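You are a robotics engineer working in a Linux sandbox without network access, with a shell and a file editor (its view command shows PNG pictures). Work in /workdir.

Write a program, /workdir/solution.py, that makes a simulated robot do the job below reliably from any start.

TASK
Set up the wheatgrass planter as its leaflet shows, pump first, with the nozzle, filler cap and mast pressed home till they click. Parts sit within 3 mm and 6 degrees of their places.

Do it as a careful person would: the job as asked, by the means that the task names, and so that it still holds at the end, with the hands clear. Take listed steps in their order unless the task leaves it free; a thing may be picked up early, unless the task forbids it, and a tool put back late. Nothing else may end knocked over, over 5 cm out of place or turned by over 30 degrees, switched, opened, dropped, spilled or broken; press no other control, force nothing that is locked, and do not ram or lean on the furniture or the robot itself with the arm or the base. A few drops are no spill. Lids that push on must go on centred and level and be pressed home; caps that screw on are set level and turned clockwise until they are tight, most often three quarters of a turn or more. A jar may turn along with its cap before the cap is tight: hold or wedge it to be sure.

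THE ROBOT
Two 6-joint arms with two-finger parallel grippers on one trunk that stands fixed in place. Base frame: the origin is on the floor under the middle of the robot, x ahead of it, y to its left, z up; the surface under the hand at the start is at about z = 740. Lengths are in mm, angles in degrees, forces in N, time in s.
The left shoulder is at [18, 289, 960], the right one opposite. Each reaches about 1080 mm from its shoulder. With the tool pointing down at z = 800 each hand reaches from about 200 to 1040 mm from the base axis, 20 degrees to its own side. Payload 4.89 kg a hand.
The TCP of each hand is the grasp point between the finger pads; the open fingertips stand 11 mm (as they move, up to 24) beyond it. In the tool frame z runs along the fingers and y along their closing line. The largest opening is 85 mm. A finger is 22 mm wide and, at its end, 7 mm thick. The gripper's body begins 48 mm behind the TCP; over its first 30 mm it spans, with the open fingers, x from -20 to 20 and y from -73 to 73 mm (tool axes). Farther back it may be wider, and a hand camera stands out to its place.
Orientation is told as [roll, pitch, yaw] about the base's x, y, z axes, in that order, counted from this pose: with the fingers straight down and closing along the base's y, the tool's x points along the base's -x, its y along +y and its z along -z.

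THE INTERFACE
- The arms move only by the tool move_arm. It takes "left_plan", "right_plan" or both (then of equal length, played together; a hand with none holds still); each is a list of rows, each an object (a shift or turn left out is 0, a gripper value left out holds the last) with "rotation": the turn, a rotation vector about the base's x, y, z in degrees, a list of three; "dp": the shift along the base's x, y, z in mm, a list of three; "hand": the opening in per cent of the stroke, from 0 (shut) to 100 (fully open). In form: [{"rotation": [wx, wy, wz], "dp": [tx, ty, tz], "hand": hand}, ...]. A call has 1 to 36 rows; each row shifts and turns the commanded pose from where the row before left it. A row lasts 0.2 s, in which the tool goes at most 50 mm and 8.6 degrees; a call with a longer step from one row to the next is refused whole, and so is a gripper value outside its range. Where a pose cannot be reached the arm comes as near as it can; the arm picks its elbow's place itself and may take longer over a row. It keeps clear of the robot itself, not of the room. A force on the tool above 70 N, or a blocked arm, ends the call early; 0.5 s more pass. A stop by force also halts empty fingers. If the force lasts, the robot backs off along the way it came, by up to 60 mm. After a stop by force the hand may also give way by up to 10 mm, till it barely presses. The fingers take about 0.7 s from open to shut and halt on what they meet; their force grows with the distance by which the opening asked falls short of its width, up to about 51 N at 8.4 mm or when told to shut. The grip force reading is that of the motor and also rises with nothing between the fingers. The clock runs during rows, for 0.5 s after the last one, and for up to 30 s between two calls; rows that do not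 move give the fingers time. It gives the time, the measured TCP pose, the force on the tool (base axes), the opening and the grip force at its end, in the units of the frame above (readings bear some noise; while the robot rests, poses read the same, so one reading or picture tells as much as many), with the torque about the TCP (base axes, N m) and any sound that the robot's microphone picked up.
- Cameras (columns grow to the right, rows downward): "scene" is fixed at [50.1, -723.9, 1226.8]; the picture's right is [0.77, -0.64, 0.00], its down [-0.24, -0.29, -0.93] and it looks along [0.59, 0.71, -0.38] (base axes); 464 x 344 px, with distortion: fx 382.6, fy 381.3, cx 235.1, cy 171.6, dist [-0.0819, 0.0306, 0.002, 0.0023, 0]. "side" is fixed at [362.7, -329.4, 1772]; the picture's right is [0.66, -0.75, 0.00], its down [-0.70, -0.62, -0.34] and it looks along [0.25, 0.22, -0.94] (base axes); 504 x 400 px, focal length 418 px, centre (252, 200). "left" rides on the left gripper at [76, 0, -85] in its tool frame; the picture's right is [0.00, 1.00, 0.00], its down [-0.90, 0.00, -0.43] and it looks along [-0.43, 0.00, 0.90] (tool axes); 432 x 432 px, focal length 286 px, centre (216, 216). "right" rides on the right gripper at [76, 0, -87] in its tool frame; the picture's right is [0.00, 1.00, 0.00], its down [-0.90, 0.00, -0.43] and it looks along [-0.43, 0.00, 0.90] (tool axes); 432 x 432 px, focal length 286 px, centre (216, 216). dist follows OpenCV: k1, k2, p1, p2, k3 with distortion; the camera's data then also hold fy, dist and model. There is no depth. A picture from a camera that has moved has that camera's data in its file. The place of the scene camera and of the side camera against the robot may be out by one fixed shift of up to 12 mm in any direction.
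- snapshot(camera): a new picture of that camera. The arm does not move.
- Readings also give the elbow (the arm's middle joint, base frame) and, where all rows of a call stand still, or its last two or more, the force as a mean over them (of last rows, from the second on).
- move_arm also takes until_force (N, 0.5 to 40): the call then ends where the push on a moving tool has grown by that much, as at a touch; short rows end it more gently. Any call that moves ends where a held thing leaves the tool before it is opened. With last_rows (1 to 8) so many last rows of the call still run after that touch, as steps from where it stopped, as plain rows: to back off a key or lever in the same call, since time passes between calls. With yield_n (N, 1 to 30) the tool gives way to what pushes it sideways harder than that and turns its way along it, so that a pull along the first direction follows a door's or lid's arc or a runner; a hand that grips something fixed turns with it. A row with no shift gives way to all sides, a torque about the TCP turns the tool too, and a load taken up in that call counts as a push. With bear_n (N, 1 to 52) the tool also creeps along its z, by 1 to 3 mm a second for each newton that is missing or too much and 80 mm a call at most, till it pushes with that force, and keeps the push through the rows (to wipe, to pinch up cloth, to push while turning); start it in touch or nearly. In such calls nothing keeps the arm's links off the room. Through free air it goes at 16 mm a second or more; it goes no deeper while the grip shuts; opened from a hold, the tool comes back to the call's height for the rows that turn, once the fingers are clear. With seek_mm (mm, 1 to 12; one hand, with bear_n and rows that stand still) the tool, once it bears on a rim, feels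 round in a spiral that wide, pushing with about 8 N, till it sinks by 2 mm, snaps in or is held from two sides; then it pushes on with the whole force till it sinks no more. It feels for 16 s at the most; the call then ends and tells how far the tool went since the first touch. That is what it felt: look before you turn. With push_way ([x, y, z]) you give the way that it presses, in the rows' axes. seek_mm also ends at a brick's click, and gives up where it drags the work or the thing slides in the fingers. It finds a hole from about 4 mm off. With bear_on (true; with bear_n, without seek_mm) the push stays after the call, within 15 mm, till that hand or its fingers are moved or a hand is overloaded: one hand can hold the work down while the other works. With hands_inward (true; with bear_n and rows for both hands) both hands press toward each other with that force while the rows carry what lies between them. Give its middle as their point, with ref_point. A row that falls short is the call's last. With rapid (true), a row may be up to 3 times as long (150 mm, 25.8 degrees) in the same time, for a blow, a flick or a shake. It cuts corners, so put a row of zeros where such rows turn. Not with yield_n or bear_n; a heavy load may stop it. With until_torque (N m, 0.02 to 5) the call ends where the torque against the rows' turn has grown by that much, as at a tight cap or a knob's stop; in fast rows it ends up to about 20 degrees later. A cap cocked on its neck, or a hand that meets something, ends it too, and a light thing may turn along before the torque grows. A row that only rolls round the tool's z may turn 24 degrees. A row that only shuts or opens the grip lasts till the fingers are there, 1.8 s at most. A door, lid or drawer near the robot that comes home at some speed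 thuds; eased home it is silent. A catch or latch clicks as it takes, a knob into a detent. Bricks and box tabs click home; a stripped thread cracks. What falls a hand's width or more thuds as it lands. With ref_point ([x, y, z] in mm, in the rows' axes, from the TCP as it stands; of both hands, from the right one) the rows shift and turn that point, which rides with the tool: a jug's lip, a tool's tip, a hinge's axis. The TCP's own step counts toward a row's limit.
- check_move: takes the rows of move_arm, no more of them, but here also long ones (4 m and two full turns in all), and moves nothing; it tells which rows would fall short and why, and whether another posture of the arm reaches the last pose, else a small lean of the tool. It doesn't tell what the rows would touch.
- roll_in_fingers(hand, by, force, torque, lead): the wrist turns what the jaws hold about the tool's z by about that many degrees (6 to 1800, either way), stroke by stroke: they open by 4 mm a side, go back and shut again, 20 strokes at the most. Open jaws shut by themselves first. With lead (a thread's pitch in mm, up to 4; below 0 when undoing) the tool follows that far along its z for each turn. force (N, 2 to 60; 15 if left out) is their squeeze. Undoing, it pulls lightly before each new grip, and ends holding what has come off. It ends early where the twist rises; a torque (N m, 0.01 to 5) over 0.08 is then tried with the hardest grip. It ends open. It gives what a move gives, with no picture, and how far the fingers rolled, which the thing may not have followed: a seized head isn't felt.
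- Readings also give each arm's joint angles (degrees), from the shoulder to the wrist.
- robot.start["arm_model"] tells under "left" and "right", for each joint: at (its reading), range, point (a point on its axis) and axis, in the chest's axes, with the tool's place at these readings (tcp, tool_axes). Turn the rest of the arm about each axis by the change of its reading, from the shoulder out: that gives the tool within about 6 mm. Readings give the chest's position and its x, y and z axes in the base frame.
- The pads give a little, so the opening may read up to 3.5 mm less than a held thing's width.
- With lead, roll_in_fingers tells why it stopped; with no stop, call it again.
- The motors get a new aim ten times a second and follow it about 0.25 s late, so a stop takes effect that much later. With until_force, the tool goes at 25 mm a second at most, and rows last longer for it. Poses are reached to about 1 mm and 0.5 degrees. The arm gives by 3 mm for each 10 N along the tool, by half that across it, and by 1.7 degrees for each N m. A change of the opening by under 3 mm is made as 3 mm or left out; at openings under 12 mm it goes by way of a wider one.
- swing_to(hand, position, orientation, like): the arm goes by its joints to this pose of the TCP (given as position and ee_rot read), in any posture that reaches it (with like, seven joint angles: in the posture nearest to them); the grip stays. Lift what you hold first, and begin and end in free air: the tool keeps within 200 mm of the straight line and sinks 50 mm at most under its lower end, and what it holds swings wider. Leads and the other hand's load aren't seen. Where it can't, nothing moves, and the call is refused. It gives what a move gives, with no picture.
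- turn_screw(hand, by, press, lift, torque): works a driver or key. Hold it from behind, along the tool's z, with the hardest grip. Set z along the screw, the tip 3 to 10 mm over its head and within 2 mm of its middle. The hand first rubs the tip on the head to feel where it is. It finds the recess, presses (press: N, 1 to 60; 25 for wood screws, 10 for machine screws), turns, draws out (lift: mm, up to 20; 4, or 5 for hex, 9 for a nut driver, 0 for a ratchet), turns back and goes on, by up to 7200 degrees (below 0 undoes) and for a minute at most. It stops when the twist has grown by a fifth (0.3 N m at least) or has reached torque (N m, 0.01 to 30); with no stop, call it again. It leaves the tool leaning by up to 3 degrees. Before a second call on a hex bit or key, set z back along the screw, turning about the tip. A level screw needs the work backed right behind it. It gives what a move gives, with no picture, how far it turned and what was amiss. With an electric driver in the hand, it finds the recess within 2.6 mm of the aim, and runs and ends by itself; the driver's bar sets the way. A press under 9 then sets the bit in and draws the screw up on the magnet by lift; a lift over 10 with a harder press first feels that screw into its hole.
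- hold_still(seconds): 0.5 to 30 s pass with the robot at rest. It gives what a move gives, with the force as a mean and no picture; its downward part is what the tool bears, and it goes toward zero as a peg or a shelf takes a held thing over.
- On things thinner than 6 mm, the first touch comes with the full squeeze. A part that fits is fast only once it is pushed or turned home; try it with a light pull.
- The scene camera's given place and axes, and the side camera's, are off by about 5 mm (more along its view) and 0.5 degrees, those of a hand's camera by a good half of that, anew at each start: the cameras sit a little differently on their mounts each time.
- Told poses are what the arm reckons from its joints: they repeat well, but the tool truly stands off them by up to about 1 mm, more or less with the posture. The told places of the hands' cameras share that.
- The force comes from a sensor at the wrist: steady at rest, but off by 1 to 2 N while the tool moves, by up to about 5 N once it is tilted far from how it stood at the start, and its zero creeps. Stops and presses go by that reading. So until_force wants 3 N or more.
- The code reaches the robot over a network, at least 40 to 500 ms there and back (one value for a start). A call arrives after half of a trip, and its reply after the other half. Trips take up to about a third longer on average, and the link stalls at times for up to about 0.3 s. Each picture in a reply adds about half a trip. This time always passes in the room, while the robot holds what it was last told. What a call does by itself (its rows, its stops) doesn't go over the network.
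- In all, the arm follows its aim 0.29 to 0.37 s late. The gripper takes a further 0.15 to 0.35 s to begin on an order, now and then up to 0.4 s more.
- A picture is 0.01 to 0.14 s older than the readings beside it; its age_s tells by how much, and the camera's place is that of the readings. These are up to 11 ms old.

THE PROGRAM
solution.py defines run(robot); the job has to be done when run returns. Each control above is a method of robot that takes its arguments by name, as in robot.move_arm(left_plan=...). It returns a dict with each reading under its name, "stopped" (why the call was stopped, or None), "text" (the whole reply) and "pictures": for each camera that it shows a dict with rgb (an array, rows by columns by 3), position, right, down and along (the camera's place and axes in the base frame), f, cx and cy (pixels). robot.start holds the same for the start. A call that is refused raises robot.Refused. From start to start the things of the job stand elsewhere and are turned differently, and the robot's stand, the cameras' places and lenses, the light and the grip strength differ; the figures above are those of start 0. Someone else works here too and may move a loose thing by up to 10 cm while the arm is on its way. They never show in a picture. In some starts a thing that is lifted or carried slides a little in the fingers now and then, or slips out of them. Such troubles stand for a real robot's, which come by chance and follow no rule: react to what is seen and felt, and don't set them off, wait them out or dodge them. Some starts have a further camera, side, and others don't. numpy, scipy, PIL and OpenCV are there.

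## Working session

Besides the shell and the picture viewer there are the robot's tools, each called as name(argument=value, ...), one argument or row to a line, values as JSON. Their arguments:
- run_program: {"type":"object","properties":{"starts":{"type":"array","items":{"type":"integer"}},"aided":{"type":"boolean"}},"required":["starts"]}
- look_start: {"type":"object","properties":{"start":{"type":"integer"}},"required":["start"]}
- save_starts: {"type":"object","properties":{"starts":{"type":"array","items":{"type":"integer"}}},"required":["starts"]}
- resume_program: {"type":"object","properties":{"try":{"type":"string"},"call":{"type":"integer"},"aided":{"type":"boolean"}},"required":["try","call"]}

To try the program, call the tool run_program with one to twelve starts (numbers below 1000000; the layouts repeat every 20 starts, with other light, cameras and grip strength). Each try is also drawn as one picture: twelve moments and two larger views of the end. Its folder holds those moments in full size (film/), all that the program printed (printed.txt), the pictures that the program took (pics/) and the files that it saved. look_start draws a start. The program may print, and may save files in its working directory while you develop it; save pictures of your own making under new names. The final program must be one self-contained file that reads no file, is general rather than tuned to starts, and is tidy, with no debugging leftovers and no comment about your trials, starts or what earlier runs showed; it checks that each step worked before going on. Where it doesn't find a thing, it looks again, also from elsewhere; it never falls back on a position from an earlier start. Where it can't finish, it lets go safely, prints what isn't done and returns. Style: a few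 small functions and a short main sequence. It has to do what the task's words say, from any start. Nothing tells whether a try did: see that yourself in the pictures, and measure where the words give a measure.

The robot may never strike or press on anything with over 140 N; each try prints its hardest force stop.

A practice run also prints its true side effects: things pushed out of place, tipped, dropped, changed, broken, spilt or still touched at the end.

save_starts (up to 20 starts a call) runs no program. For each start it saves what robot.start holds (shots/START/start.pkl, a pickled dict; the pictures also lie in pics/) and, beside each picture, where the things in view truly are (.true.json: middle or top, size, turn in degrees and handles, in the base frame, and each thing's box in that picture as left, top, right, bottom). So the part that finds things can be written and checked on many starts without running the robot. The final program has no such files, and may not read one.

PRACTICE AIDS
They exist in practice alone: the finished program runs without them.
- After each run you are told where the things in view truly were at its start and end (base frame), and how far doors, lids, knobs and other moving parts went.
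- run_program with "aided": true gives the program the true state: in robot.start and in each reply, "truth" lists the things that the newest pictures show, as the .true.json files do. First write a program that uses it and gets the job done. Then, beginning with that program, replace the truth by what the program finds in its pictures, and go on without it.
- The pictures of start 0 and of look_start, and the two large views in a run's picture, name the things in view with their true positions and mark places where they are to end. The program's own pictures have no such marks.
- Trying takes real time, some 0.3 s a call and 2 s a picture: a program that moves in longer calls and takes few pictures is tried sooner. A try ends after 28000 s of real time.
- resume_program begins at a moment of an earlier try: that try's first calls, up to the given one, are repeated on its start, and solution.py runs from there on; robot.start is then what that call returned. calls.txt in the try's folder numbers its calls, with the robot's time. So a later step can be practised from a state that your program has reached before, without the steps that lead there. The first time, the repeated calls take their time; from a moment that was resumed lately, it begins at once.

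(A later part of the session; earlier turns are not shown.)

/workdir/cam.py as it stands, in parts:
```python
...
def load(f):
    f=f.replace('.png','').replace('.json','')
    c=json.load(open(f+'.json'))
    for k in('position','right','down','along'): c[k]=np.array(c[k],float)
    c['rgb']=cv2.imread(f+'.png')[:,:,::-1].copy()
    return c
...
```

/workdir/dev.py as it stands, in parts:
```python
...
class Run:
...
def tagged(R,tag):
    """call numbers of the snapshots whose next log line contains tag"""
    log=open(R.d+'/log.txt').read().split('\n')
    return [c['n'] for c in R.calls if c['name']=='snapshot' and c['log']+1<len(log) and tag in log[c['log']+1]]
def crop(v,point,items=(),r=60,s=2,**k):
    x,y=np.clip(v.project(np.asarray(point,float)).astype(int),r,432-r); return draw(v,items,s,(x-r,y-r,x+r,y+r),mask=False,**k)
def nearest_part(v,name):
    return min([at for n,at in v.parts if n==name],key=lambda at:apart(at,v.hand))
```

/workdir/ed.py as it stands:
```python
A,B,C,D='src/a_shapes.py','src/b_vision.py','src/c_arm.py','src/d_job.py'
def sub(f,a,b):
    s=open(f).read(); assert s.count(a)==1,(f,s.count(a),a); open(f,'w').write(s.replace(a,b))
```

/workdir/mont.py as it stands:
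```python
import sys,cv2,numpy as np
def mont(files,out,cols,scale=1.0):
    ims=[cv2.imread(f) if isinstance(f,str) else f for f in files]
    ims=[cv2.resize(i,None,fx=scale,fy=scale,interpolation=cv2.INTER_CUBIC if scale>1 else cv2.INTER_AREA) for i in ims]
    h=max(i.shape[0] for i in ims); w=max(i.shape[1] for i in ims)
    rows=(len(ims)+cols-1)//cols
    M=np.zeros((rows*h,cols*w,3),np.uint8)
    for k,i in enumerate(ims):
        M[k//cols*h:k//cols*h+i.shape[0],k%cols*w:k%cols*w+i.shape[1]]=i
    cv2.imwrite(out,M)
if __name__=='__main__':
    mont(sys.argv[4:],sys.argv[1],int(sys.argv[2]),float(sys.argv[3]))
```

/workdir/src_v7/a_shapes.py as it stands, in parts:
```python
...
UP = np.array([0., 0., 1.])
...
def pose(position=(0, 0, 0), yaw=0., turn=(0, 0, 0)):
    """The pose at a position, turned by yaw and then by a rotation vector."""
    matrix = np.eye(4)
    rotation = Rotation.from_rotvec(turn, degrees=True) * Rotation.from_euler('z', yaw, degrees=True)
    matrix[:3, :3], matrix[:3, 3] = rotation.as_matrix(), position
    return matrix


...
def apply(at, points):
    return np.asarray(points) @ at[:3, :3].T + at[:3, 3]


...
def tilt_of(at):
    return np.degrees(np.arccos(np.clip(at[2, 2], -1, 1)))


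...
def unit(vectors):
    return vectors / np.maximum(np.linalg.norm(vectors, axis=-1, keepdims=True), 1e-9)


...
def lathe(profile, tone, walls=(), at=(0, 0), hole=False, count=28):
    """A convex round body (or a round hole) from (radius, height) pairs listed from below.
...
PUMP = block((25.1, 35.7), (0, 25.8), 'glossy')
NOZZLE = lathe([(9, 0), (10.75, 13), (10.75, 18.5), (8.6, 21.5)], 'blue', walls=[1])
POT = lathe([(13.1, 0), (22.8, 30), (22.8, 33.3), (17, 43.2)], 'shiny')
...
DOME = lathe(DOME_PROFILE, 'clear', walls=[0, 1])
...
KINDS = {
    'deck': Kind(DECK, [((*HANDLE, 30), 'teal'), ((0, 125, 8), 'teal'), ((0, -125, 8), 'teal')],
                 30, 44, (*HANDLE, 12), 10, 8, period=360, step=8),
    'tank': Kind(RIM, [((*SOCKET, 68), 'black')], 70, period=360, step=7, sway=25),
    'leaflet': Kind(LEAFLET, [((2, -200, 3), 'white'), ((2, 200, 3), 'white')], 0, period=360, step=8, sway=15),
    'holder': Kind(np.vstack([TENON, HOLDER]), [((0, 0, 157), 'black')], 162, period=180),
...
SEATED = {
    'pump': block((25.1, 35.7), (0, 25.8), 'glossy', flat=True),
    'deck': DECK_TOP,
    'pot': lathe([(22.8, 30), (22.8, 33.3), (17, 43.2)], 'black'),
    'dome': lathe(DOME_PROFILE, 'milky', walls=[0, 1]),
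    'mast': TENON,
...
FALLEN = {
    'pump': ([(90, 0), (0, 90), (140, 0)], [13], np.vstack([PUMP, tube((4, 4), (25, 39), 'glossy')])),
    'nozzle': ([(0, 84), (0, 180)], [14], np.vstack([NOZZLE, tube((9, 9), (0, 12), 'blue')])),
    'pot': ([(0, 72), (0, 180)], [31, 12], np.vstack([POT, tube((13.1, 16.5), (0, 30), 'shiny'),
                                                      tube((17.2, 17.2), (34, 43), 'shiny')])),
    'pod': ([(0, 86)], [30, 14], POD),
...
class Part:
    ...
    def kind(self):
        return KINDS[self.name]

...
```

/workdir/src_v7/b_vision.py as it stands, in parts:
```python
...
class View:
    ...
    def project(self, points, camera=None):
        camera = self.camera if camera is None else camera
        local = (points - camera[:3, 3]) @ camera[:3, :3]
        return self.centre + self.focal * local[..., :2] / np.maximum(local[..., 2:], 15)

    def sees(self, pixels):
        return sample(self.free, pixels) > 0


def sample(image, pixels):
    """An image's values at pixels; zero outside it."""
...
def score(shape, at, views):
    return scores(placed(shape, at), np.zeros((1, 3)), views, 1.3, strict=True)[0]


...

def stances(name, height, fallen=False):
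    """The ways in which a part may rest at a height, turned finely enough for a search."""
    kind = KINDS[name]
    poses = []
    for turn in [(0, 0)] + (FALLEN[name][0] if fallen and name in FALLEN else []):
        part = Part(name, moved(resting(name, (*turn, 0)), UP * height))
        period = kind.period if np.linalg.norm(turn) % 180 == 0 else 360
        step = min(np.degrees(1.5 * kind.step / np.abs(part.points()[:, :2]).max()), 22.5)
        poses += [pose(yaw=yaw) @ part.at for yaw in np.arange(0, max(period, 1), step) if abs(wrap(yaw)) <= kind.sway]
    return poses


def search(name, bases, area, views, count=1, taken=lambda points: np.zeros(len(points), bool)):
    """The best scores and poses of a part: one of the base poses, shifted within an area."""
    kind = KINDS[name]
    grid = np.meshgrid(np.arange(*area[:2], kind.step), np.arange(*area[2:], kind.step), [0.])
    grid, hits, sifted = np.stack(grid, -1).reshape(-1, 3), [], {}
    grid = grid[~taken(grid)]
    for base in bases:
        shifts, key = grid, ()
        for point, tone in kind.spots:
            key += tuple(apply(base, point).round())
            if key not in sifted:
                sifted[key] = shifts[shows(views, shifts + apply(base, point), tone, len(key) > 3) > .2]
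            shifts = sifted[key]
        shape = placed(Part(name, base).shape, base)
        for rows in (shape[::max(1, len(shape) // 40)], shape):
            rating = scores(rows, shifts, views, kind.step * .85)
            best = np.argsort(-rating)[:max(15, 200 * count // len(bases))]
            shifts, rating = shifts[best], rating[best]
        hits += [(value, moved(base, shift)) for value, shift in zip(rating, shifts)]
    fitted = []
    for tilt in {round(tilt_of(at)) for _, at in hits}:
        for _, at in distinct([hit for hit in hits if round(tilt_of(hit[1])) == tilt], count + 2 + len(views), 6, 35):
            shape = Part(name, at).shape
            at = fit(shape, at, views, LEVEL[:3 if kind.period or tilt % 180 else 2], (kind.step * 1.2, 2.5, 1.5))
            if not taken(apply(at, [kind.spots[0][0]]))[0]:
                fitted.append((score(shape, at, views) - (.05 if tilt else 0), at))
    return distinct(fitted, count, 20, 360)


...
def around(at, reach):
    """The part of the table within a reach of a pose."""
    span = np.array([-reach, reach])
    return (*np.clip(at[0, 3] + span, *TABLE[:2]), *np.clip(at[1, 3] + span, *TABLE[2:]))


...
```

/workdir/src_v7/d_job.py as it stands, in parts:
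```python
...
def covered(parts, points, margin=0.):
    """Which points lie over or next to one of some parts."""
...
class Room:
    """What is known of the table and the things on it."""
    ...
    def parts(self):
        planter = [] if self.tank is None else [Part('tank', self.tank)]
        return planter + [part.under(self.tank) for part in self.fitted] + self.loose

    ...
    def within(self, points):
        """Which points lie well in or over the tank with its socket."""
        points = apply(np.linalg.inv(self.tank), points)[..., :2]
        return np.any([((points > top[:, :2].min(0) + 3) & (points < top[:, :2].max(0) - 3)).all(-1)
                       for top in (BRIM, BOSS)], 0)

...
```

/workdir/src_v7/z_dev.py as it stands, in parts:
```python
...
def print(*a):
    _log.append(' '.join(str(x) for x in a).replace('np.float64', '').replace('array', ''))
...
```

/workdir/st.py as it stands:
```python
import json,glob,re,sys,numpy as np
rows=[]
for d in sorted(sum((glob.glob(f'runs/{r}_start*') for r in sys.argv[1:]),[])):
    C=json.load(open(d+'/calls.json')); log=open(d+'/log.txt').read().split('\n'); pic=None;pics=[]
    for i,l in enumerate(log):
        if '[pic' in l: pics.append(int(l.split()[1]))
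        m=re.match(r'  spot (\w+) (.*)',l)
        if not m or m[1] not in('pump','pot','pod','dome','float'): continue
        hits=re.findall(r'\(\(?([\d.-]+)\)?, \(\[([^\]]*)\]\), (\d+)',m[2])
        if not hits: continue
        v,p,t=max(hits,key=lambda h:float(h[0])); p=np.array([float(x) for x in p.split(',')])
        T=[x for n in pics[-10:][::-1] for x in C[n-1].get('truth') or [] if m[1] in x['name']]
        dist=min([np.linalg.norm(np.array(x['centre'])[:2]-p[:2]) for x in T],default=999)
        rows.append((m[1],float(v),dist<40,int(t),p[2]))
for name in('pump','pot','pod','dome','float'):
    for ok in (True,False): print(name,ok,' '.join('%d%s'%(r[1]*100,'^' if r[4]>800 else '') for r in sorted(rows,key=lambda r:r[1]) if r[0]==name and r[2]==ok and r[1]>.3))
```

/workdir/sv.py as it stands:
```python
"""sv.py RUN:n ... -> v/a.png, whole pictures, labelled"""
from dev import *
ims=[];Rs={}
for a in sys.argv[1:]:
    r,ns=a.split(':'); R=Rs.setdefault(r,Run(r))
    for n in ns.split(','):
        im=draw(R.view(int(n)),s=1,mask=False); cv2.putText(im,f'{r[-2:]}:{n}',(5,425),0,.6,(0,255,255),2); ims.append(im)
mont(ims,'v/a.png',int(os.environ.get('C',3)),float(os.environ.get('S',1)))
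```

```bash
cd /workdir && python3 - <<'E'
from ed import *
sub(A,"""NOZZLE = lathe(""","""GRILL = np.array([(12.6, y, z) for y in range(-10, 11) for z in (12, 15, 18)])
NOZZLE = lathe(""")
sub(B,"""def stances(name""",'''def grill_contrast(at, views):
    """By how much the pump's grills are lighter than the walls under them; its outline hardly tells how it lies."""
    contrast, seen = 0, 0
    for view in views:
        for face in (at, at @ pose(yaw=180)):
            bars, wall = (view.project(apply(face, points)) for points in (GRILL, GRILL * (1, 1, .3)))
            weight = max(unit(view.camera[:3, 3] - face[:3, 3]) @ face[:3, 0], 0) * view.sees(bars).all()
            contrast += weight * (sample(view.image, bars) - sample(view.image, wall))[:, 0].mean()
            seen += weight
    return contrast / max(seen, .5)


def stances(name''')
E
cat > t2.py <<'E'
from dev import *
for r,ns in (('028_start24',(77,91,104,106)),('028_start25',(46,58,61)),('028_start27',(45,66,81,90,101,103)),('028_start20',None),('028_start21',None),('028_start22',None),('028_start23',None),('028_start26',None)):
    R=Run(r)
    for n in ns or tagged(R,'pump close'):
        v=R.view(n); T=[x for x in v.truth or [] if 'pump' in x['name']]
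        if not T: continue
        c=np.array(T[0]['centre']); z=T[0]['foot_top_z'][0]; out=[]
        for turn in [(0,0)]+FALLEN['pump'][0]:
            bases=[b for b in stances('pump',z,True) if abs(tilt_of(b)-np.linalg.norm(turn))<1 and (abs(b[2,0])>.5)==(turn==(0,90))]
            hits=search('pump',bases,around(pose(c),25),[v],1)
            if hits: out.append('%s %.2f %.2f'%(turn,hits[0][0],grill_contrast(hits[0][1],[v])))
        print(r[-2:],n,T[0]['tilt'],round(T[0]['foot_top_z'][1]-z),'|',' | '.join(out))
E
export OMP_NUM_THREADS=1 OPENBLAS_NUM_THREADS=1; python3 t2.py
```

```text
24 77 90 26 | (0, 0) 0.66 0.01 | (90, 0) 0.67 0.03 | (0, 90) 0.71 -0.03 | (140, 0) 0.41 -0.09
24 91 90 26 | (0, 0) 0.80 -0.00 | (90, 0) 0.44 -0.09 | (0, 90) 0.69 0.06 | (140, 0) 0.41 -0.08
24 104 90 26 | (0, 0) 0.56 -0.03 | (90, 0) 0.36 -0.03 | (0, 90) 0.36 -0.37 | (140, 0) 0.45 0.02
24 106 90 26 | (0, 0) 0.95 0.04 | (90, 0) 0.41 -0.04 | (0, 90) 0.87 0.54 | (140, 0) 0.65 0.00
25 46 0 38 | (0, 0) 0.91 0.51 | (90, 0) 0.28 -0.18 | (0, 90) 0.32 0.01 | (140, 0) 0.53 0.00
25 58 90 26 | (0, 0) 0.34 -0.00 | (90, 0) 0.28 0.00 | (0, 90) 0.30 0.00 | (140, 0) 0.30 0.10
25 61 90 26 | (0, 0) 0.71 0.07 | (90, 0) 0.34 -0.10 | (0, 90) 0.67 0.24 | (140, 0) 0.47 -0.14
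27 45 0 38 | (0, 0) 0.75 0.34 | (90, 0) 0.32 -0.10 | (0, 90) 0.76 -0.14 | (140, 0) 0.28 -0.01
27 66 90 26 | (0, 0) 0.84 0.07 | (90, 0) 0.48 -0.15 | (0, 90) 0.81 0.53 | (140, 0) 0.38 0.05
27 81 90 26 | (0, 0) 0.53 -0.08 | (90, 0) 0.37 -0.06 | (0, 90) 0.61 0.38 | (140, 0) 0.43 -0.05
27 90 90 26 | (0, 0) 0.69 0.01 | (90, 0) 0.32 -0.00 | (0, 90) 0.60 0.58 | (140, 0) 0.27 -0.04
27 101 90 26 | (0, 0) 0.82 0.03 | (90, 0) 0.44 -0.02 | (0, 90) 0.79 0.43 | (140, 0) 0.40 -0.09
27 103 90 26 | (0, 0) 0.76 -0.01 | (90, 0) 0.36 -0.06 | (0, 90) 0.73 0.35 | (140, 0) 0.36 -0.05
20 44 0 38 | (0, 0) 0.88 0.44 | (90, 0) 0.33 -0.07 | (0, 90) 0.80 -0.16 | (140, 0) 0.42 -0.01
20 56 0 38 | (0, 0) 0.85 0.20 | (90, 0) 0.37 -0.09 | (0, 90) 0.78 -0.09 | (140, 0) 0.39 0.07
21 45 0 38 | (0, 0) 0.95 0.40 | (90, 0) 0.39 0.08 | (0, 90) 0.84 -0.17 | (140, 0) 0.38 -0.07
21 79 90 26 | (0, 0) 0.64 0.09 | (90, 0) 0.46 -0.01 | (0, 90) 0.53 -0.01 | (140, 0) 0.42 0.01
21 88 90 26 | 
21 94 90 26 | (0, 0) 0.09 0.00 | (0, 90) 0.03 0.00
21 110 90 26 | 
21 120 90 26 | 
22 45 0 38 | (0, 0) 0.87 0.43 | (90, 0) 0.26 -0.09 | (0, 90) 0.74 -0.12 | (140, 0) 0.38 -0.13
23 46 0 38 | (0, 0) 0.73 0.47 | (90, 0) 0.37 -0.04 | (0, 90) 0.61 -0.06 | (140, 0) 0.39 -0.04
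26 45 0 38 | (0, 0) 0.93 0.52 | (90, 0) 0.21 0.23 | (0, 90) 0.82 -0.03 | (140, 0) 0.38 -0.10
```

```bash
cd /workdir && python3 - <<'E'
from ed import *
sub(B,"""                fitted.append((score(shape, at, views) - (.05 if tilt else 0), at))
""","""                weight = .85 + np.clip(grill_contrast(at, views), 0, .3) if name == 'pump' else 1
                fitted.append((weight * score(shape, at, views) - (.05 if tilt else 0), at))
""")
E
cat > t2.py <<'E'
from dev import *
for r,ns in (('028_start24',(77,91,104,106)),('028_start25',(46,58,61)),('028_start27',(45,66,81,90,101,103)),('028_start20',None),('028_start21',(45,79)),('028_start22',None),('028_start23',None),('028_start26',None)):
    R=Run(r)
    for n in ns or tagged(R,'pump close'):
        v=R.view(n); T=[x for x in v.truth or [] if 'pump' in x['name']]
        if not T: continue
        c=np.array(T[0]['centre']); z=T[0]['foot_top_z'][0]
        hits=search('pump',stances('pump',z,True),around(pose(c),38),[v],1)
        print(r[-2:],n,T[0]['tilt'],round(T[0]['foot_top_z'][1]-z),'|',['%.2f t%.0f g%.2f d%.0f'%(s,tilt_of(at),grill_contrast(at,[v]),np.linalg.norm(apply(at,(0,0,19))-c)) for s,at in hits])
E
export OMP_NUM_THREADS=1 OPENBLAS_NUM_THREADS=1; python3 t2.py
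```

```text
24 77 90 26 | ['0.74 t0 g0.29 d11']
24 91 90 26 | ['0.77 t90 g0.43 d1']
24 104 90 26 | ['0.46 t140 g-0.03 d23']
24 106 90 26 | ['1.01 t90 g0.54 d1']
25 46 0 38 | ['1.05 t0 g0.51 d1']
25 58 90 26 | ['0.35 t0 g0.00 d47']
25 61 90 26 | ['0.73 t90 g0.24 d1']
27 45 0 38 | ['1.02 t0 g0.37 d1']
27 66 90 26 | ['0.94 t90 g0.53 d2']
27 81 90 26 | ['0.41 t0 g0.01 d9']
27 90 90 26 | ['0.72 t90 g0.58 d2']
27 101 90 26 | ['0.92 t90 g0.43 d2']
27 103 90 26 | ['0.81 t90 g0.35 d2']
20 44 0 38 | ['1.02 t0 g0.44 d1']
20 56 0 38 | ['0.67 t90 g-0.09 d9']
21 45 0 38 | ['1.10 t0 g0.40 d1']
21 79 90 26 | ['0.62 t0 g0.15 d21']
22 45 0 38 | ['0.95 t0 g0.43 d2']
23 46 0 38 | ['0.83 t0 g0.47 d1']
26 45 0 38 | ['1.08 t0 g0.52 d2']
```

```bash
cd /workdir && export OMP_NUM_THREADS=1 OPENBLAS_NUM_THREADS=1; sed -i 's/count + 2 + len(views), 6, 35/count + 8 + len(views), 6, 35/' src/b_vision.py; time python3 t2.py;  C=4 python3 sv.py 028_start20:56 028_start24:77,104 028_start27:81
```

```text
24 77 90 26 | ['0.74 t0 g0.29 d11']
24 91 90 26 | ['0.77 t90 g0.43 d1']
24 104 90 26 | ['0.53 t0 g-0.04 d8']
24 106 90 26 | ['1.01 t90 g0.54 d1']
25 46 0 38 | ['1.05 t0 g0.51 d1']
25 58 90 26 | ['0.43 t0 g0.00 d11']
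25 61 90 26 | ['0.73 t90 g0.24 d1']
27 45 0 38 | ['1.02 t0 g0.37 d1']
27 66 90 26 | ['0.94 t90 g0.53 d2']
27 81 90 26 | ['0.45 t0 g-0.09 d8']
27 90 90 26 | ['0.72 t90 g0.58 d2']
27 101 90 26 | ['0.92 t90 g0.43 d2']
27 103 90 26 | ['0.81 t90 g0.35 d2']
20 44 0 38 | ['1.02 t0 g0.44 d1']
20 56 0 38 | ['0.90 t0 g0.20 d2']
21 45 0 38 | ['1.10 t0 g0.40 d1']
21 79 90 26 | ['0.62 t0 g0.15 d21']
22 45 0 38 | ['0.97 t0 g0.43 d2']
23 46 0 38 | ['0.86 t0 g0.47 d1']
26 45 0 38 | ['1.08 t0 g0.52 d2']
real	0m15.757s
user	0m15.301s
sys	0m0.134s
```

View /workdir/v/a.png

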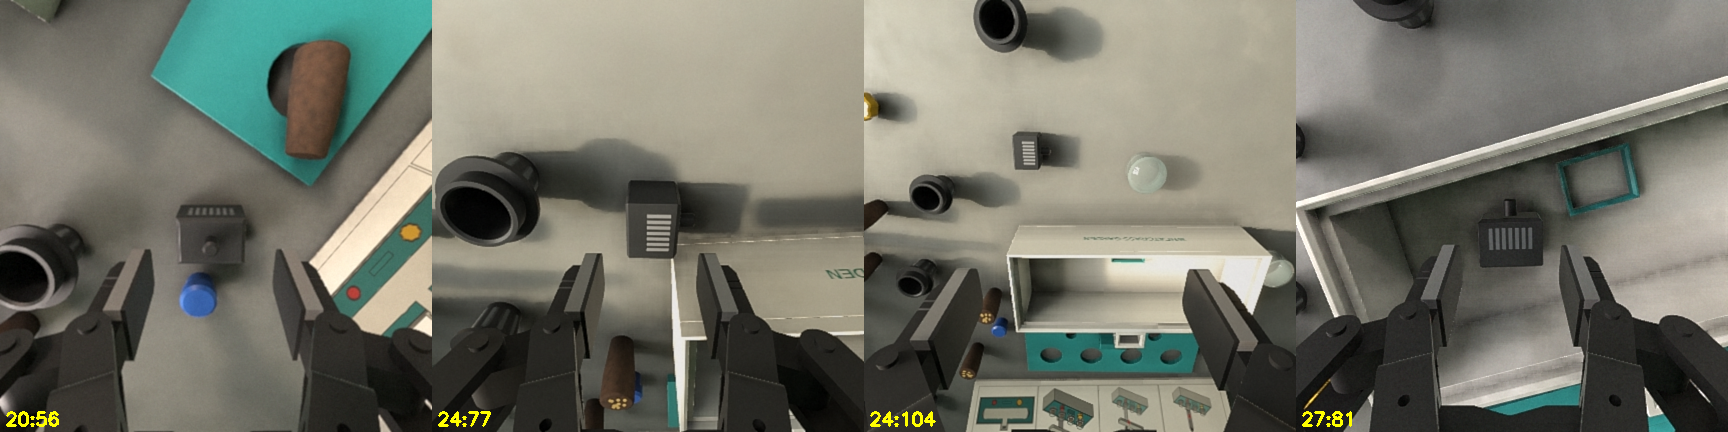

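```bash
cd /workdir && export OMP_NUM_THREADS=1 OPENBLAS_NUM_THREADS=1; python3 - <<'E'
from ed import *
sub(B,"""        for point, tone in kind.spots:
""","""        for point, tone in kind.spots if len(grid) > 500 else ():
""")
E
time python3 t2.py; cat ec.py ef.py; ls runs | tr '\n' ' '
```

```text
24 77 90 26 | ['0.74 t0 g0.29 d11']
24 91 90 26 | ['0.77 t90 g0.43 d1']
24 104 90 26 | ['0.69 t0 g0.07 d10']
24 106 90 26 | ['1.01 t90 g0.54 d1']
25 46 0 38 | ['1.05 t0 g0.51 d1']
25 58 90 26 | ['0.35 t0 g0.00 d47']
25 61 90 26 | ['0.73 t90 g0.24 d1']
27 45 0 38 | ['1.02 t0 g0.37 d1']
27 66 90 26 | ['0.94 t90 g0.53 d2']
27 81 90 26 | ['0.45 t0 g-0.09 d8']
27 90 90 26 | ['0.72 t90 g0.58 d2']
27 101 90 26 | ['0.92 t90 g0.43 d2']
27 103 90 26 | ['0.81 t90 g0.35 d2']
20 44 0 38 | ['1.02 t0 g0.44 d1']
20 56 0 38 | ['0.90 t0 g0.20 d2']
21 45 0 38 | ['1.10 t0 g0.40 d1']
21 79 90 26 | ['0.62 t0 g0.15 d21']
22 45 0 38 | ['0.97 t0 g0.43 d2']
23 46 0 38 | ['0.86 t0 g0.47 d1']
26 45 0 38 | ['1.08 t0 g0.52 d2']
from dev import *
import collections
from multiprocessing import Pool
RUNS=sys.argv[1:] or ('014_start25','012_start23','012_start29','011_start21','011_start22','012_start27','012_start33','012_start24','012_start26','012_start28','012_start32')
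def one(r):
    R=Run(r); out=[]
    for name in KINDS:
        for n in tagged(R,name+' close'):
            v=R.view(n); at=nearest_part(v,name); tb=R.p['table']
            h=search(name,stances(name,tb),around(at,14),[v]); f=search(name,stances(name,tb,True),around(at,14),[v])
            out.append((name,r[4:].replace('start','')+':%d'%n,h[0][0] if h else 0,apart(h[0][1],at) if h else 0,tilt_of(f[0][1]) if f else -1,f[0][0] if f else 0))
    return out
if __name__=='__main__':
    with Pool(2) as p: res=sum(p.map(one,RUNS),[])
    for name in KINDS:
        L=sorted([x for x in res if x[0]==name],key=lambda x:x[2])
        if L: print(name,len(L),'low:',' '.join('%s %.2f(%.0f)'%x[1:4] for x in L[:5]),'| fallen:',' '.join('%s %.2f %d %.2f'%(x[1],x[2],x[4],x[5]) for x in L if x[4]>1))
"""fallen parts: best search result in the look_around pair after each drop, against truth"""
from dev import *
from mkset import NAMES
from multiprocessing import Pool
NAMES={**NAMES,'blue spray nozzle':'nozzle','yellow filler cap':'cap'}
def cases():
    out=[]
    for d in sorted(glob.glob('runs/019*')+glob.glob('runs/020*')+glob.glob('runs/018_start32')+glob.glob('runs/017_start27')+glob.glob('runs/02[1-9]_*')):
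        r=os.path.basename(d); R=Run(r); log=open(d+'/log.txt').read().split('\n'); ns=list(R.V); name=None
        for i,l in enumerate(log):
            if l[:1].isalpha() and '(' in l: name=l.split()[0]
            if 'dropped at' in l or (' aside' in l and r>'020'):
                pics=[int(x.split()[1]) for x in log[i:i+6] if '[pic' in x][:2]
                if len(pics)<2: continue
                at=np.array([float(x) for x in l[l.index('[')+1:l.index(']')].split()])
                T=[t for n in pics for t in R.calls[n-1].get('truth') or [] if NAMES.get(t['name'])==name]
                known=[p for n,p in R.view(pics[0]).parts if n==name]
                T=[t for t in T if all(np.hypot(*(p[:2,3]-t['centre'][:2]))>8 for p in known)]
                out.append((r,name,pics,at,T[-1] if T else None))
    return out
def one(c):
    r,name,pics,at,t=c; R=Run(r); views=[R.view(n) for n in pics]; room=Room(); room.table=R.p['table']
    parts=[Part(n,p) for n,p in views[0].parts]; t0=time.time()
    hits=search(name,stances(name,room.table,True),around(pose(at),160),views,3,lambda p:covered(parts,p,-4))
    def err(h): 
        P=Part(name,h); return np.linalg.norm(apply(h,UP*P.kind.height/2)[:2]-t['centre'][:2]) if t else -1
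    return '%s %-6s true %s | '%(r[:3]+r[9:],name,t and t['tilt'])+' '.join('%.2f@%d(%.0f)'%(v,tilt_of(h),err(h)) for v,h in hits)+' %.0fs'%(time.time()-t0)
if __name__=='__main__':
    C=sorted([c for c in cases() if (len(sys.argv)<2 or c[1] in sys.argv[1:]) and c[1] not in ('hood','mast')],key=lambda c:c[1])
    with Pool(2) as p:
        for l in p.imap(one,C): print(l)
002_start0 003_start0 004_start0 005_start0 006_start0 007_start0 008_start20 008_start21 008_start22 008_start23 009_start21 009_start22 010_start21 010_start22 011_start21 011_start22 012_start23 012_start24 012_start25 012_start26 012_start27 012_start28 012_start29 012_start30 012_start31 012_start32 012_start33 012_start35 014_start25 014_start30 017_start24 017_start25 017_start26 017_start27 017_start33 017_start34 018_start24 018_start25 018_start26 018_start28 018_start32 018_start34 019_start20 019_start31 019_start35 019_start36 020_start30 020_start37 020_start38 020_start39 021_start51 021_start55 021_start56 021_start57 021_start58 021_start59 022_start40 022_start41 022_start42 022_start43 022_start71 022_start77 023_start41 024_start77 025_start41 026_start77 027_start77 028_start20 028_start21 028_start22 028_start23 028_start24 028_start25 028_start26 028_start27 
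real	0m17.430s
user	0m17.113s
sys	0m0.167s
```

```bash
cd /workdir && export OMP_NUM_THREADS=1 OPENBLAS_NUM_THREADS=1; python3 - <<'E'
from ed import *
sub(B,"""kind.spots if len(grid) > 500 else ():
""","""kind.spots:
""")
sub(B,"count + 8 + len(views)","count + 4 + len(views)")
sub(B,"""            if not taken(apply(at, [kind.spots[0][0]]))[0]:
                weight = .85 + np.clip(grill_contrast(at, views), 0, .3) if name == 'pump' else 1
                fitted.append((weight * score(shape, at, views) - (.05 if tilt else 0), at))
""","""            value = score(shape, at, views) - (.05 if tilt else 0)
            if name == 'pump':
                contrast, at = max(((grill_contrast(way, views), way) for way in pump_lies(at)), key=lambda hit: hit[0])
                value *= .85 + np.clip(contrast, 0, .3)
            if not taken(apply(at, [kind.spots[0][0]]))[0]:
                fitted.append((value, at))
""")
sub(B,'''def grill_contrast(at, views):
    """By how much the pump's grills are lighter than the walls under them; its outline hardly tells how it lies."""
''','''def pump_lies(at):
    """The poses of the pump that have much the same outline, since it is as deep as it is high."""
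    ways = [at @ pose(UP * 12.75, turn=(0, turn, 0)) @ pose(UP * -12.75) for turn in (0, 90, 180, 270)]
    return [way for way in ways if tilt_of(way) < 100] if tilt_of(at) < 100 else [at]


def grill_contrast(at, views):
    """By how much the pump's grills are lighter than the walls under them."""
''')
E
time python3 t2.py; cat ev.py | head -40
```

```text
24 77 90 26 | ['0.85 t90 g0.50 d1']
24 91 90 26 | ['0.89 t90 g0.43 d2']
24 104 90 26 | ['0.63 t90 g0.16 d2']
24 106 90 26 | ['1.09 t90 g0.54 d1']
25 46 0 38 | ['1.05 t0 g0.51 d1']
25 58 90 26 | ['0.38 t90 g0.64 d31']
25 61 90 26 | ['0.77 t90 g0.25 d1']
27 45 0 38 | ['1.02 t0 g0.37 d1']
27 66 90 26 | ['0.97 t90 g0.53 d2']
27 81 90 26 | ['0.54 t90 g0.27 d0']
27 90 90 26 | ['0.80 t90 g0.57 d2']
27 101 90 26 | ['0.97 t90 g0.43 d2']
27 103 90 26 | ['0.88 t90 g0.35 d2']
20 44 0 38 | ['1.02 t0 g0.44 d1']
20 56 0 38 | ['0.90 t0 g0.20 d2']
21 45 0 38 | ['1.10 t0 g0.40 d1']
21 79 90 26 | ['0.62 t0 g0.15 d21']
22 45 0 38 | ['0.95 t0 g0.43 d2']
23 46 0 38 | ['0.86 t0 g0.47 d1']
26 45 0 38 | ['1.08 t0 g0.52 d2']
from dev import *
from multiprocessing import Pool
S=pickle.load(open('set.pkl','rb'))
ORDER=('tank','mast','hood','pot','pod','dome','float','cap','nozzle','pump')
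def one(s):
    D=S[s]; R=Run(D['run']); views=[R.view(n) for n in D['sweep']]
    truth=D['truth']+[(n,at) for n,at in D['room'] if n in('mast','cap','nozzle','tank')]
    room=Room(); room.table=D['table']; flat=pose(UP*room.table); room.loose=[Part(n,at) for n,at in truth if n=='deck']
    out='%3d '%s; t0=time.time()
    for name in ORDER:
        T=[at for n,at in truth if n==name]; kind=KINDS[name]
        if len(sys.argv)>1 and name not in sys.argv[1:]:
            room.loose+=[Part(name,at) for at in T]; continue
        hits=search(name,[b for b in stances(name,room.table) if name!='tank' or abs(yaw_of(b))<25],TABLE,views,len(T)+1,lambda p:covered(room.loose,p,4))
        def err(at): return min((apart(at,t)+(abs(wrap(yaw_of(at)-yaw_of(t),kind.period))/3 if kind.period else 0)) for t in T)
        tv=[v for v,at in hits if err(at)<6]; fv=[v for v,at in hits if err(at)>=6]
        lo=min(tv) if len(tv)==len(T) else 0; hi=max(fv+[0])
        out+='%s %.2f/%.2f%s '%(name,lo,hi,'!!' if lo<hi+.1 else '  ')
        room.loose+=[Part(name,at) for at in T]
    return out+'%.0fs'%(time.time()-t0)
if __name__=='__main__':
    with Pool(2) as p:
        for l in p.imap(one,list(S)): print(l)
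real	0m12.142s
user	0m11.770s
sys	0m0.162s
```

```bash
cd /workdir && export OMP_NUM_THREADS=1 OPENBLAS_NUM_THREADS=1; python3 - <<'E'
from ed import *
sub(B,"""                contrast, at = max(((grill_contrast(way, views), way) for way in pump_lies(at)), key=lambda hit: hit[0])
                value *= .85 + np.clip(contrast, 0, .3)
""","""                at = max(pump_lies(at), key=lambda way: grill_contrast(way, views) - tilt_of(way) / 750)
                value *= .85 + np.clip(grill_contrast(at, views), 0, .3)
""")
E
cat > t3.py <<'E'
from dev import *
from multiprocessing import Pool
def one(d):
    try: R=Run(os.path.basename(d)); n=tagged(R,'pump close')[0]
    except Exception: return ''
    v=R.view(n); at=nearest_part(v,'pump')
    h=search('pump',stances('pump',R.p['table']),around(at,14),[v])
    if not h: return 'none '
    return '%s %.2f t%d %s | '%(d[5:8]+d[-2:],h[0][0],tilt_of(h[0][1]),'/'.join('%.2f'%grill_contrast(w,[v]) for w in pump_lies(h[0][1])))
with Pool(2) as p: print(''.join(p.map(one,sorted(glob.glob('runs/01[1-9]*')+glob.glob('runs/02*')))))
E
python3 t3.py; python3 ev.py pump
```

```text
01121 1.03 t0 0.39/-0.05/-0.17 | 01122 0.96 t0 0.43/-0.28/-0.13 | 01223 0.82 t0 0.48/0.08/-0.10 | 01224 0.80 t90 0.14/0.01/-0.25 | 01225 1.00 t0 0.52/-0.04/0.06 | 01226 1.01 t0 0.49/-0.02/0.05 | 01227 0.96 t0 0.44/-0.02/-0.01 | 01228 0.97 t0 0.38/-0.28/-0.08 | 01229 0.97 t0 0.51/-0.08/-0.05 | 01232 0.99 t0 0.50/-0.01/0.07 | 01233 0.96 t0 0.41/0.02/-0.19 | 01425 1.02 t0 0.51/-0.03/0.08 | 01724 0.85 t0 0.61/-0.03/-0.00 | 01725 1.00 t0 0.51/-0.06/0.06 | 01726 0.96 t0 0.53/-0.01/0.05 | 01727 0.98 t0 0.45/0.00/-0.00 | 01733 0.99 t0 0.41/-0.19/0.05 | 01734 0.92 t0 0.51/0.02/-0.32 | 01824 0.95 t0 0.69/-0.10/-0.07 | 01825 1.02 t0 0.51/-0.06/0.06 | 01826 0.97 t0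 0.52/-0.02/0.05 | 01828 1.05 t0 0.43/-0.29/-0.08 | 01832 0.74 t90 0.13/0.01/-0.26 | 01834 0.73 t0 -0.00/-0.11/-0.19 | 01920 1.03 t0 0.45/-0.18/-0.14 | 01931 0.56 t0 0.40/-0.04/0.08 | 01935 0.97 t0 0.47/0.03/-0.10 | 01936 0.99 t0 0.50/-0.08/-0.05 | 02030 0.96 t0 0.50/-0.00/0.05 | 02037 1.03 t0 0.47/0.01/-0.18 | 02038 1.05 t0 0.34/-0.27/-0.10 | 02039 0.70 t0 -0.00/-0.01/0.05 | 02151 1.10 t0 0.48/-0.10/0.03 | 02155 0.99 t0 0.45/-0.08/-0.02 | 02156 0.90 t0 0.48/-0.03/-0.10 | 02157 0.69 t0 0.00/0.01/0.02 | 02158 1.00 t0 0.48/-0.42/-0.10 | 02159 0.96 t0 0.42/-0.26/-0.08 | 02240 1.01 t0 0.45/-0.21/-0.13 | 02241 0.96 t0 0.49/-0.02/-0.10 | 02242 1.00 t0 0.43/-0.28/-0.08 | 02243 1.07 t0 0.46/0.06/-0.07 | 02271 0.97 t0 0.45/-0.20/0.04 | 02277 0.86 t0 0.43/0.02/-0.18 | 02820 1.01 t0 0.44/-0.21/-0.16 | 02821 1.10 t0 0.40/-0.04/-0.17 | 02822 0.97 t0 0.43/-0.30/-0.12 | 02823 0.87 t0 0.48/0.08/-0.06 | 02824 0.92 t0 0.68/-0.07/-0.06 | 02825 1.02 t0 0.51/-0.05/0.07 | 02826 1.06 t0 0.52/-0.04/0.05 | 02827 1.02 t0 0.37/-0.43/-0.15 | 
 21 pump 1.01/0.49   13s
 22 pump 0.83/0.46   11s
 23 pump 0.83/0.45   14s
 24 pump 0.58/0.48   16s
 25 pump 1.06/0.48   13s
 26 pump 0.82/0.53   13s
 27 pump 0.93/0.42   12s
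 28 pump 0.67/0.49   14s
 29 pump 0.72/0.51   11s
 32 pump 0.91/0.34   15s
 33 pump 1.06/0.55   14s
```

```bash
cd /workdir && export OMP_NUM_THREADS=1 OPENBLAS_NUM_THREADS=1; python3 - <<'E'
from ed import *
sub(B,"tilt_of(way) / 750)","tilt_of(way) / 550)")
sub(B,"            if name == 'pump':\n","            if name == 'pump' and len(tilts) > 1:\n")
sub(B,"""    fitted = []
    for tilt in {round(tilt_of(at)) for _, at in hits}:
""","""    fitted, tilts = [], {round(tilt_of(base)) for base in bases}
    for tilt in tilts:
""")
E
python3 ev.py pump; python3 t2.py | tr '\n' ' '
```

```text
 21 pump 0.88/0.53   13s
 22 pump 0.78/0.50   10s
 23 pump 0.73/0.53   15s
 24 pump 0.57/0.51!! 15s
 25 pump 0.92/0.45   14s
 26 pump 0.71/0.59   13s
 27 pump 0.82/0.51   13s
 28 pump 0.78/0.53   14s
 29 pump 0.85/0.60   11s
 32 pump 0.79/0.50   15s
 33 pump 0.92/0.54   14s
24 77 90 26 | ['0.85 t90 g0.50 d1'] 24 91 90 26 | ['0.89 t90 g0.43 d2'] 24 104 90 26 | ['0.63 t90 g0.16 d2'] 24 106 90 26 | ['1.09 t90 g0.54 d1'] 25 46 0 38 | ['1.05 t0 g0.51 d1'] 25 58 90 26 | ['0.38 t90 g0.64 d31'] 25 61 90 26 | ['0.77 t90 g0.25 d1'] 27 45 0 38 | ['1.02 t0 g0.37 d1'] 27 66 90 26 | ['0.97 t90 g0.53 d2'] 27 81 90 26 | ['0.54 t90 g0.27 d0'] 27 90 90 26 | ['0.80 t90 g0.57 d2'] 27 101 90 26 | ['0.97 t90 g0.43 d2'] 27 103 90 26 | ['0.88 t90 g0.35 d2'] 20 44 0 38 | ['1.02 t0 g0.44 d1'] 20 56 0 38 | ['0.90 t0 g0.20 d2'] 21 45 0 38 | ['1.10 t0 g0.40 d1'] 21 79 90 26 | ['0.62 t0 g0.15 d21'] 22 45 0 38 | ['0.95 t0 g0.43 d2'] 23 46 0 38 | ['0.86 t0 g0.47 d1'] 26 45 0 38 | ['1.08 t0 g0.52 d2'] 
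```

```bash
cd /workdir && export OMP_NUM_THREADS=1 OPENBLAS_NUM_THREADS=1; python3 - <<'E'
from ed import *
sub(B,"""            if name == 'pump' and len(tilts) > 1:
                at = max(pump_lies(at), key=lambda way: grill_contrast(way, views) - tilt_of(way) / 550)
                value *= .85 + np.clip(grill_contrast(at, views), 0, .3)
""","""            if name == 'pump':
                ways = pump_lies(at) if len(tilts) > 1 else [at]
                at = max(ways, key=lambda way: grill_contrast(way, views) - tilt_of(way) / 550)
                value *= .88 + np.clip(grill_contrast(at, views), 0, .27)
""")
E
grep -c . /dev/null; grep -n "FAILED\|dropped\|spot dome\|dome close" runs/028_start21/log.txt | sed -n '/dome/p' | cut -c1-230 | head -40
```

```text
0
296:  dome close 0.79 [ 0.2 -0.4] 0 
304:  spot dome [((0.2), ([ 679., -125.,  761.]), 90), ((0.35), ([699.,  49., 810.]), 0)]
309:  spot dome [((0.21), ([697., -56., 740.]), 0), ((0.29), ([595.,  -8., 831.]), 90)]
320:  spot dome [((0.39), ([295., 386., 761.]), 90), ((0.34), ([ 581., -345.,  761.]), 90), ((0.12), ([585.,   6., 831.]), 90)]
331:  spot dome [((0.45), ([ 563., -360.,  761.]), 90), ((0.4), ([ 596., -360.,  761.]), 90), ((0.08), ([593.,  -3., 831.]), 90)]
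335:  dome close 0.89 [ 0.1 -0.4] 0 
347:  dome close 0.88 [ 0.4 -0.4] 0 
359:  dome close 0.87 [-0.8 -0.7] 0 
```

```bash
cd /workdir && python3 - <<'E'
import json,glob,numpy as np
for d in sorted(glob.glob('runs/028_start*')):
    C=json.load(open(d+'/calls.json')); seen={}
    for c in C:
        if c['name']!='snapshot': continue
        for t in c.get('truth') or []:
            z=t['foot_top_z'][0]
            if 'dome' in t['name'] and 790<z<870 and (abs(z-813)>1.5 or t['tilt']>5):
                seen.setdefault((tuple(np.round(np.array(t['centre'])/6)*6),t['tilt'],z),[]).append(c['n'])
    for k,v in seen.items():
        if len(v)>2: print(d[-2:],[int(x) for x in k[0]],k[1:],v[:8])
E
```

```text
22 [630, -96, 834] (19, 812.0) [553, 555, 562, 564, 566, 568, 570, 572]
22 [612, 60, 828] (180, 810.0) [598, 600, 602, 604, 606, 608, 610, 612]
22 [630, -96, 834] (20, 812.0) [917, 920, 926, 937]
26 [534, 0, 828] (180, 810.0) [617, 619, 621, 623, 625, 627, 629, 631]
26 [558, 180, 828] (0, 810.0) [653, 655, 657, 659, 661]
```

```bash
cd /workdir && export OMP_NUM_THREADS=1 OPENBLAS_NUM_THREADS=1; sed -n 296,310p runs/028_start21/log.txt | cut -c1-150; cat > t4.py <<'E'
from dev import *
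ims=[]
def milky(on):
    k=KINDS['dome']; k.shape=SEATED['dome'] if on else DOME; k.spots=[((0,0,18),'milky' if on else 'clear')]; FALLEN['dome']=(*FALLEN['dome'][:2],k.shape)
for r,ns in (('028_start22',(598,600)),('028_start22',(602,604)),('028_start26',(617,619)),('028_start26',(653,655)),('028_start21',tuple(int(x) for x in sys.argv[1:]))):
    R=Run(r); V=[R.view(n) for n in ns if n in R.V]
    if not V: continue
    tank=V[0].parts[0][1]; known=[Part(n,a) for n,a in V[0].parts if n=='dome']; room=Room(); room.tank=tank
    for on in (0,1):
        milky(on)
        h=search('dome',stances('dome',810,True),around(tank,200),V,2,lambda p:covered(known,p)|~room.within(p))
        print(r,ns,on,[(round(s,2),a[:3,3].round(),round(tilt_of(a))) for s,a in h])
    ims+=[crop(v,h[0][1][:3,3] if h else tank[:3,3],[(DOME,h[0][1])] if h else [],r=100,s=2) for v in V]
mont(ims,'v/a.png',5,.8)
E
python3 t4.py
```

```text
  dome close 0.79 [ 0.2 -0.4] 0 
  TESTDROP
  dropped at [608. -24. 897.]
    [pic 434 left]
    [pic 436 left]
  planter 0.77 [-1.7  0.3] -0.1
    [pic 438 left]
    [pic 440 left]
  spot dome [((0.2), ([ 679., -125.,  761.]), 90), ((0.35), ([699.,  49., 810.]), 0)]
    [pic 442 left]
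    [pic 444 left]
    [pic 446 left]
    [pic 448 left]
  spot dome [((0.21), ([697., -56., 740.]), 0), ((0.29), ([595.,  -8., 831.]), 90)]
    [pic 451 left]
028_start22 (598, 600) 0 [(np.float64(0.14), array([617.,  64., 810.]), 0), (np.float64(0.12), array([ 677., -130.,  810.]), 0)]
028_start22 (598, 600) 1 [(np.float64(0.89), array([614.,  61., 844.]), 180), (np.float64(0.41), array([695.,  -1., 810.]), 0)]
028_start22 (602, 604) 0 [(np.float64(0.17), array([612.,  48., 831.]), 90), (np.float64(0.13), array([674.,  -8., 810.]), 0)]
028_start22 (602, 604) 1 [(np.float64(0.82), array([614.,  61., 844.]), 180), (np.float64(0.32), array([695.,  -1., 810.]), 0)]
028_start26 (617, 619) 0 [(np.float64(0.37), array([647.,  48., 810.]), 0), (np.float64(0.12), array([602.,  31., 831.]), 90)]
028_start26 (617, 619) 1 [(np.float64(0.6), array([532.,   2., 844.]), 180), (np.float64(0.32), array([642.,  49., 810.]), 0)]
028_start26 (653, 655) 0 [(np.float64(0.47), array([556., 177., 810.]), 0), (np.float64(0.33), array([539., 163., 831.]), 90)]
028_start26 (653, 655) 1 [(np.float64(0.87), array([556., 176., 810.]), 0), (np.float64(0.69), array([538., 166., 831.]), 90)]
```

```bash
cd /workdir && export OMP_NUM_THREADS=1 OPENBLAS_NUM_THREADS=1; python3 t4.py 438 440 | tail -2
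```

```text
028_start21 (438, 440) 0 [(np.float64(0.36), array([698.,  46., 810.]), 0), (np.float64(0.29), array([562.,   6., 831.]), 90)]
028_start21 (438, 440) 1 [(np.float64(0.91), array([598.,  -6., 810.]), 0), (np.float64(0.32), array([695.,  51., 810.]), 0)]
```

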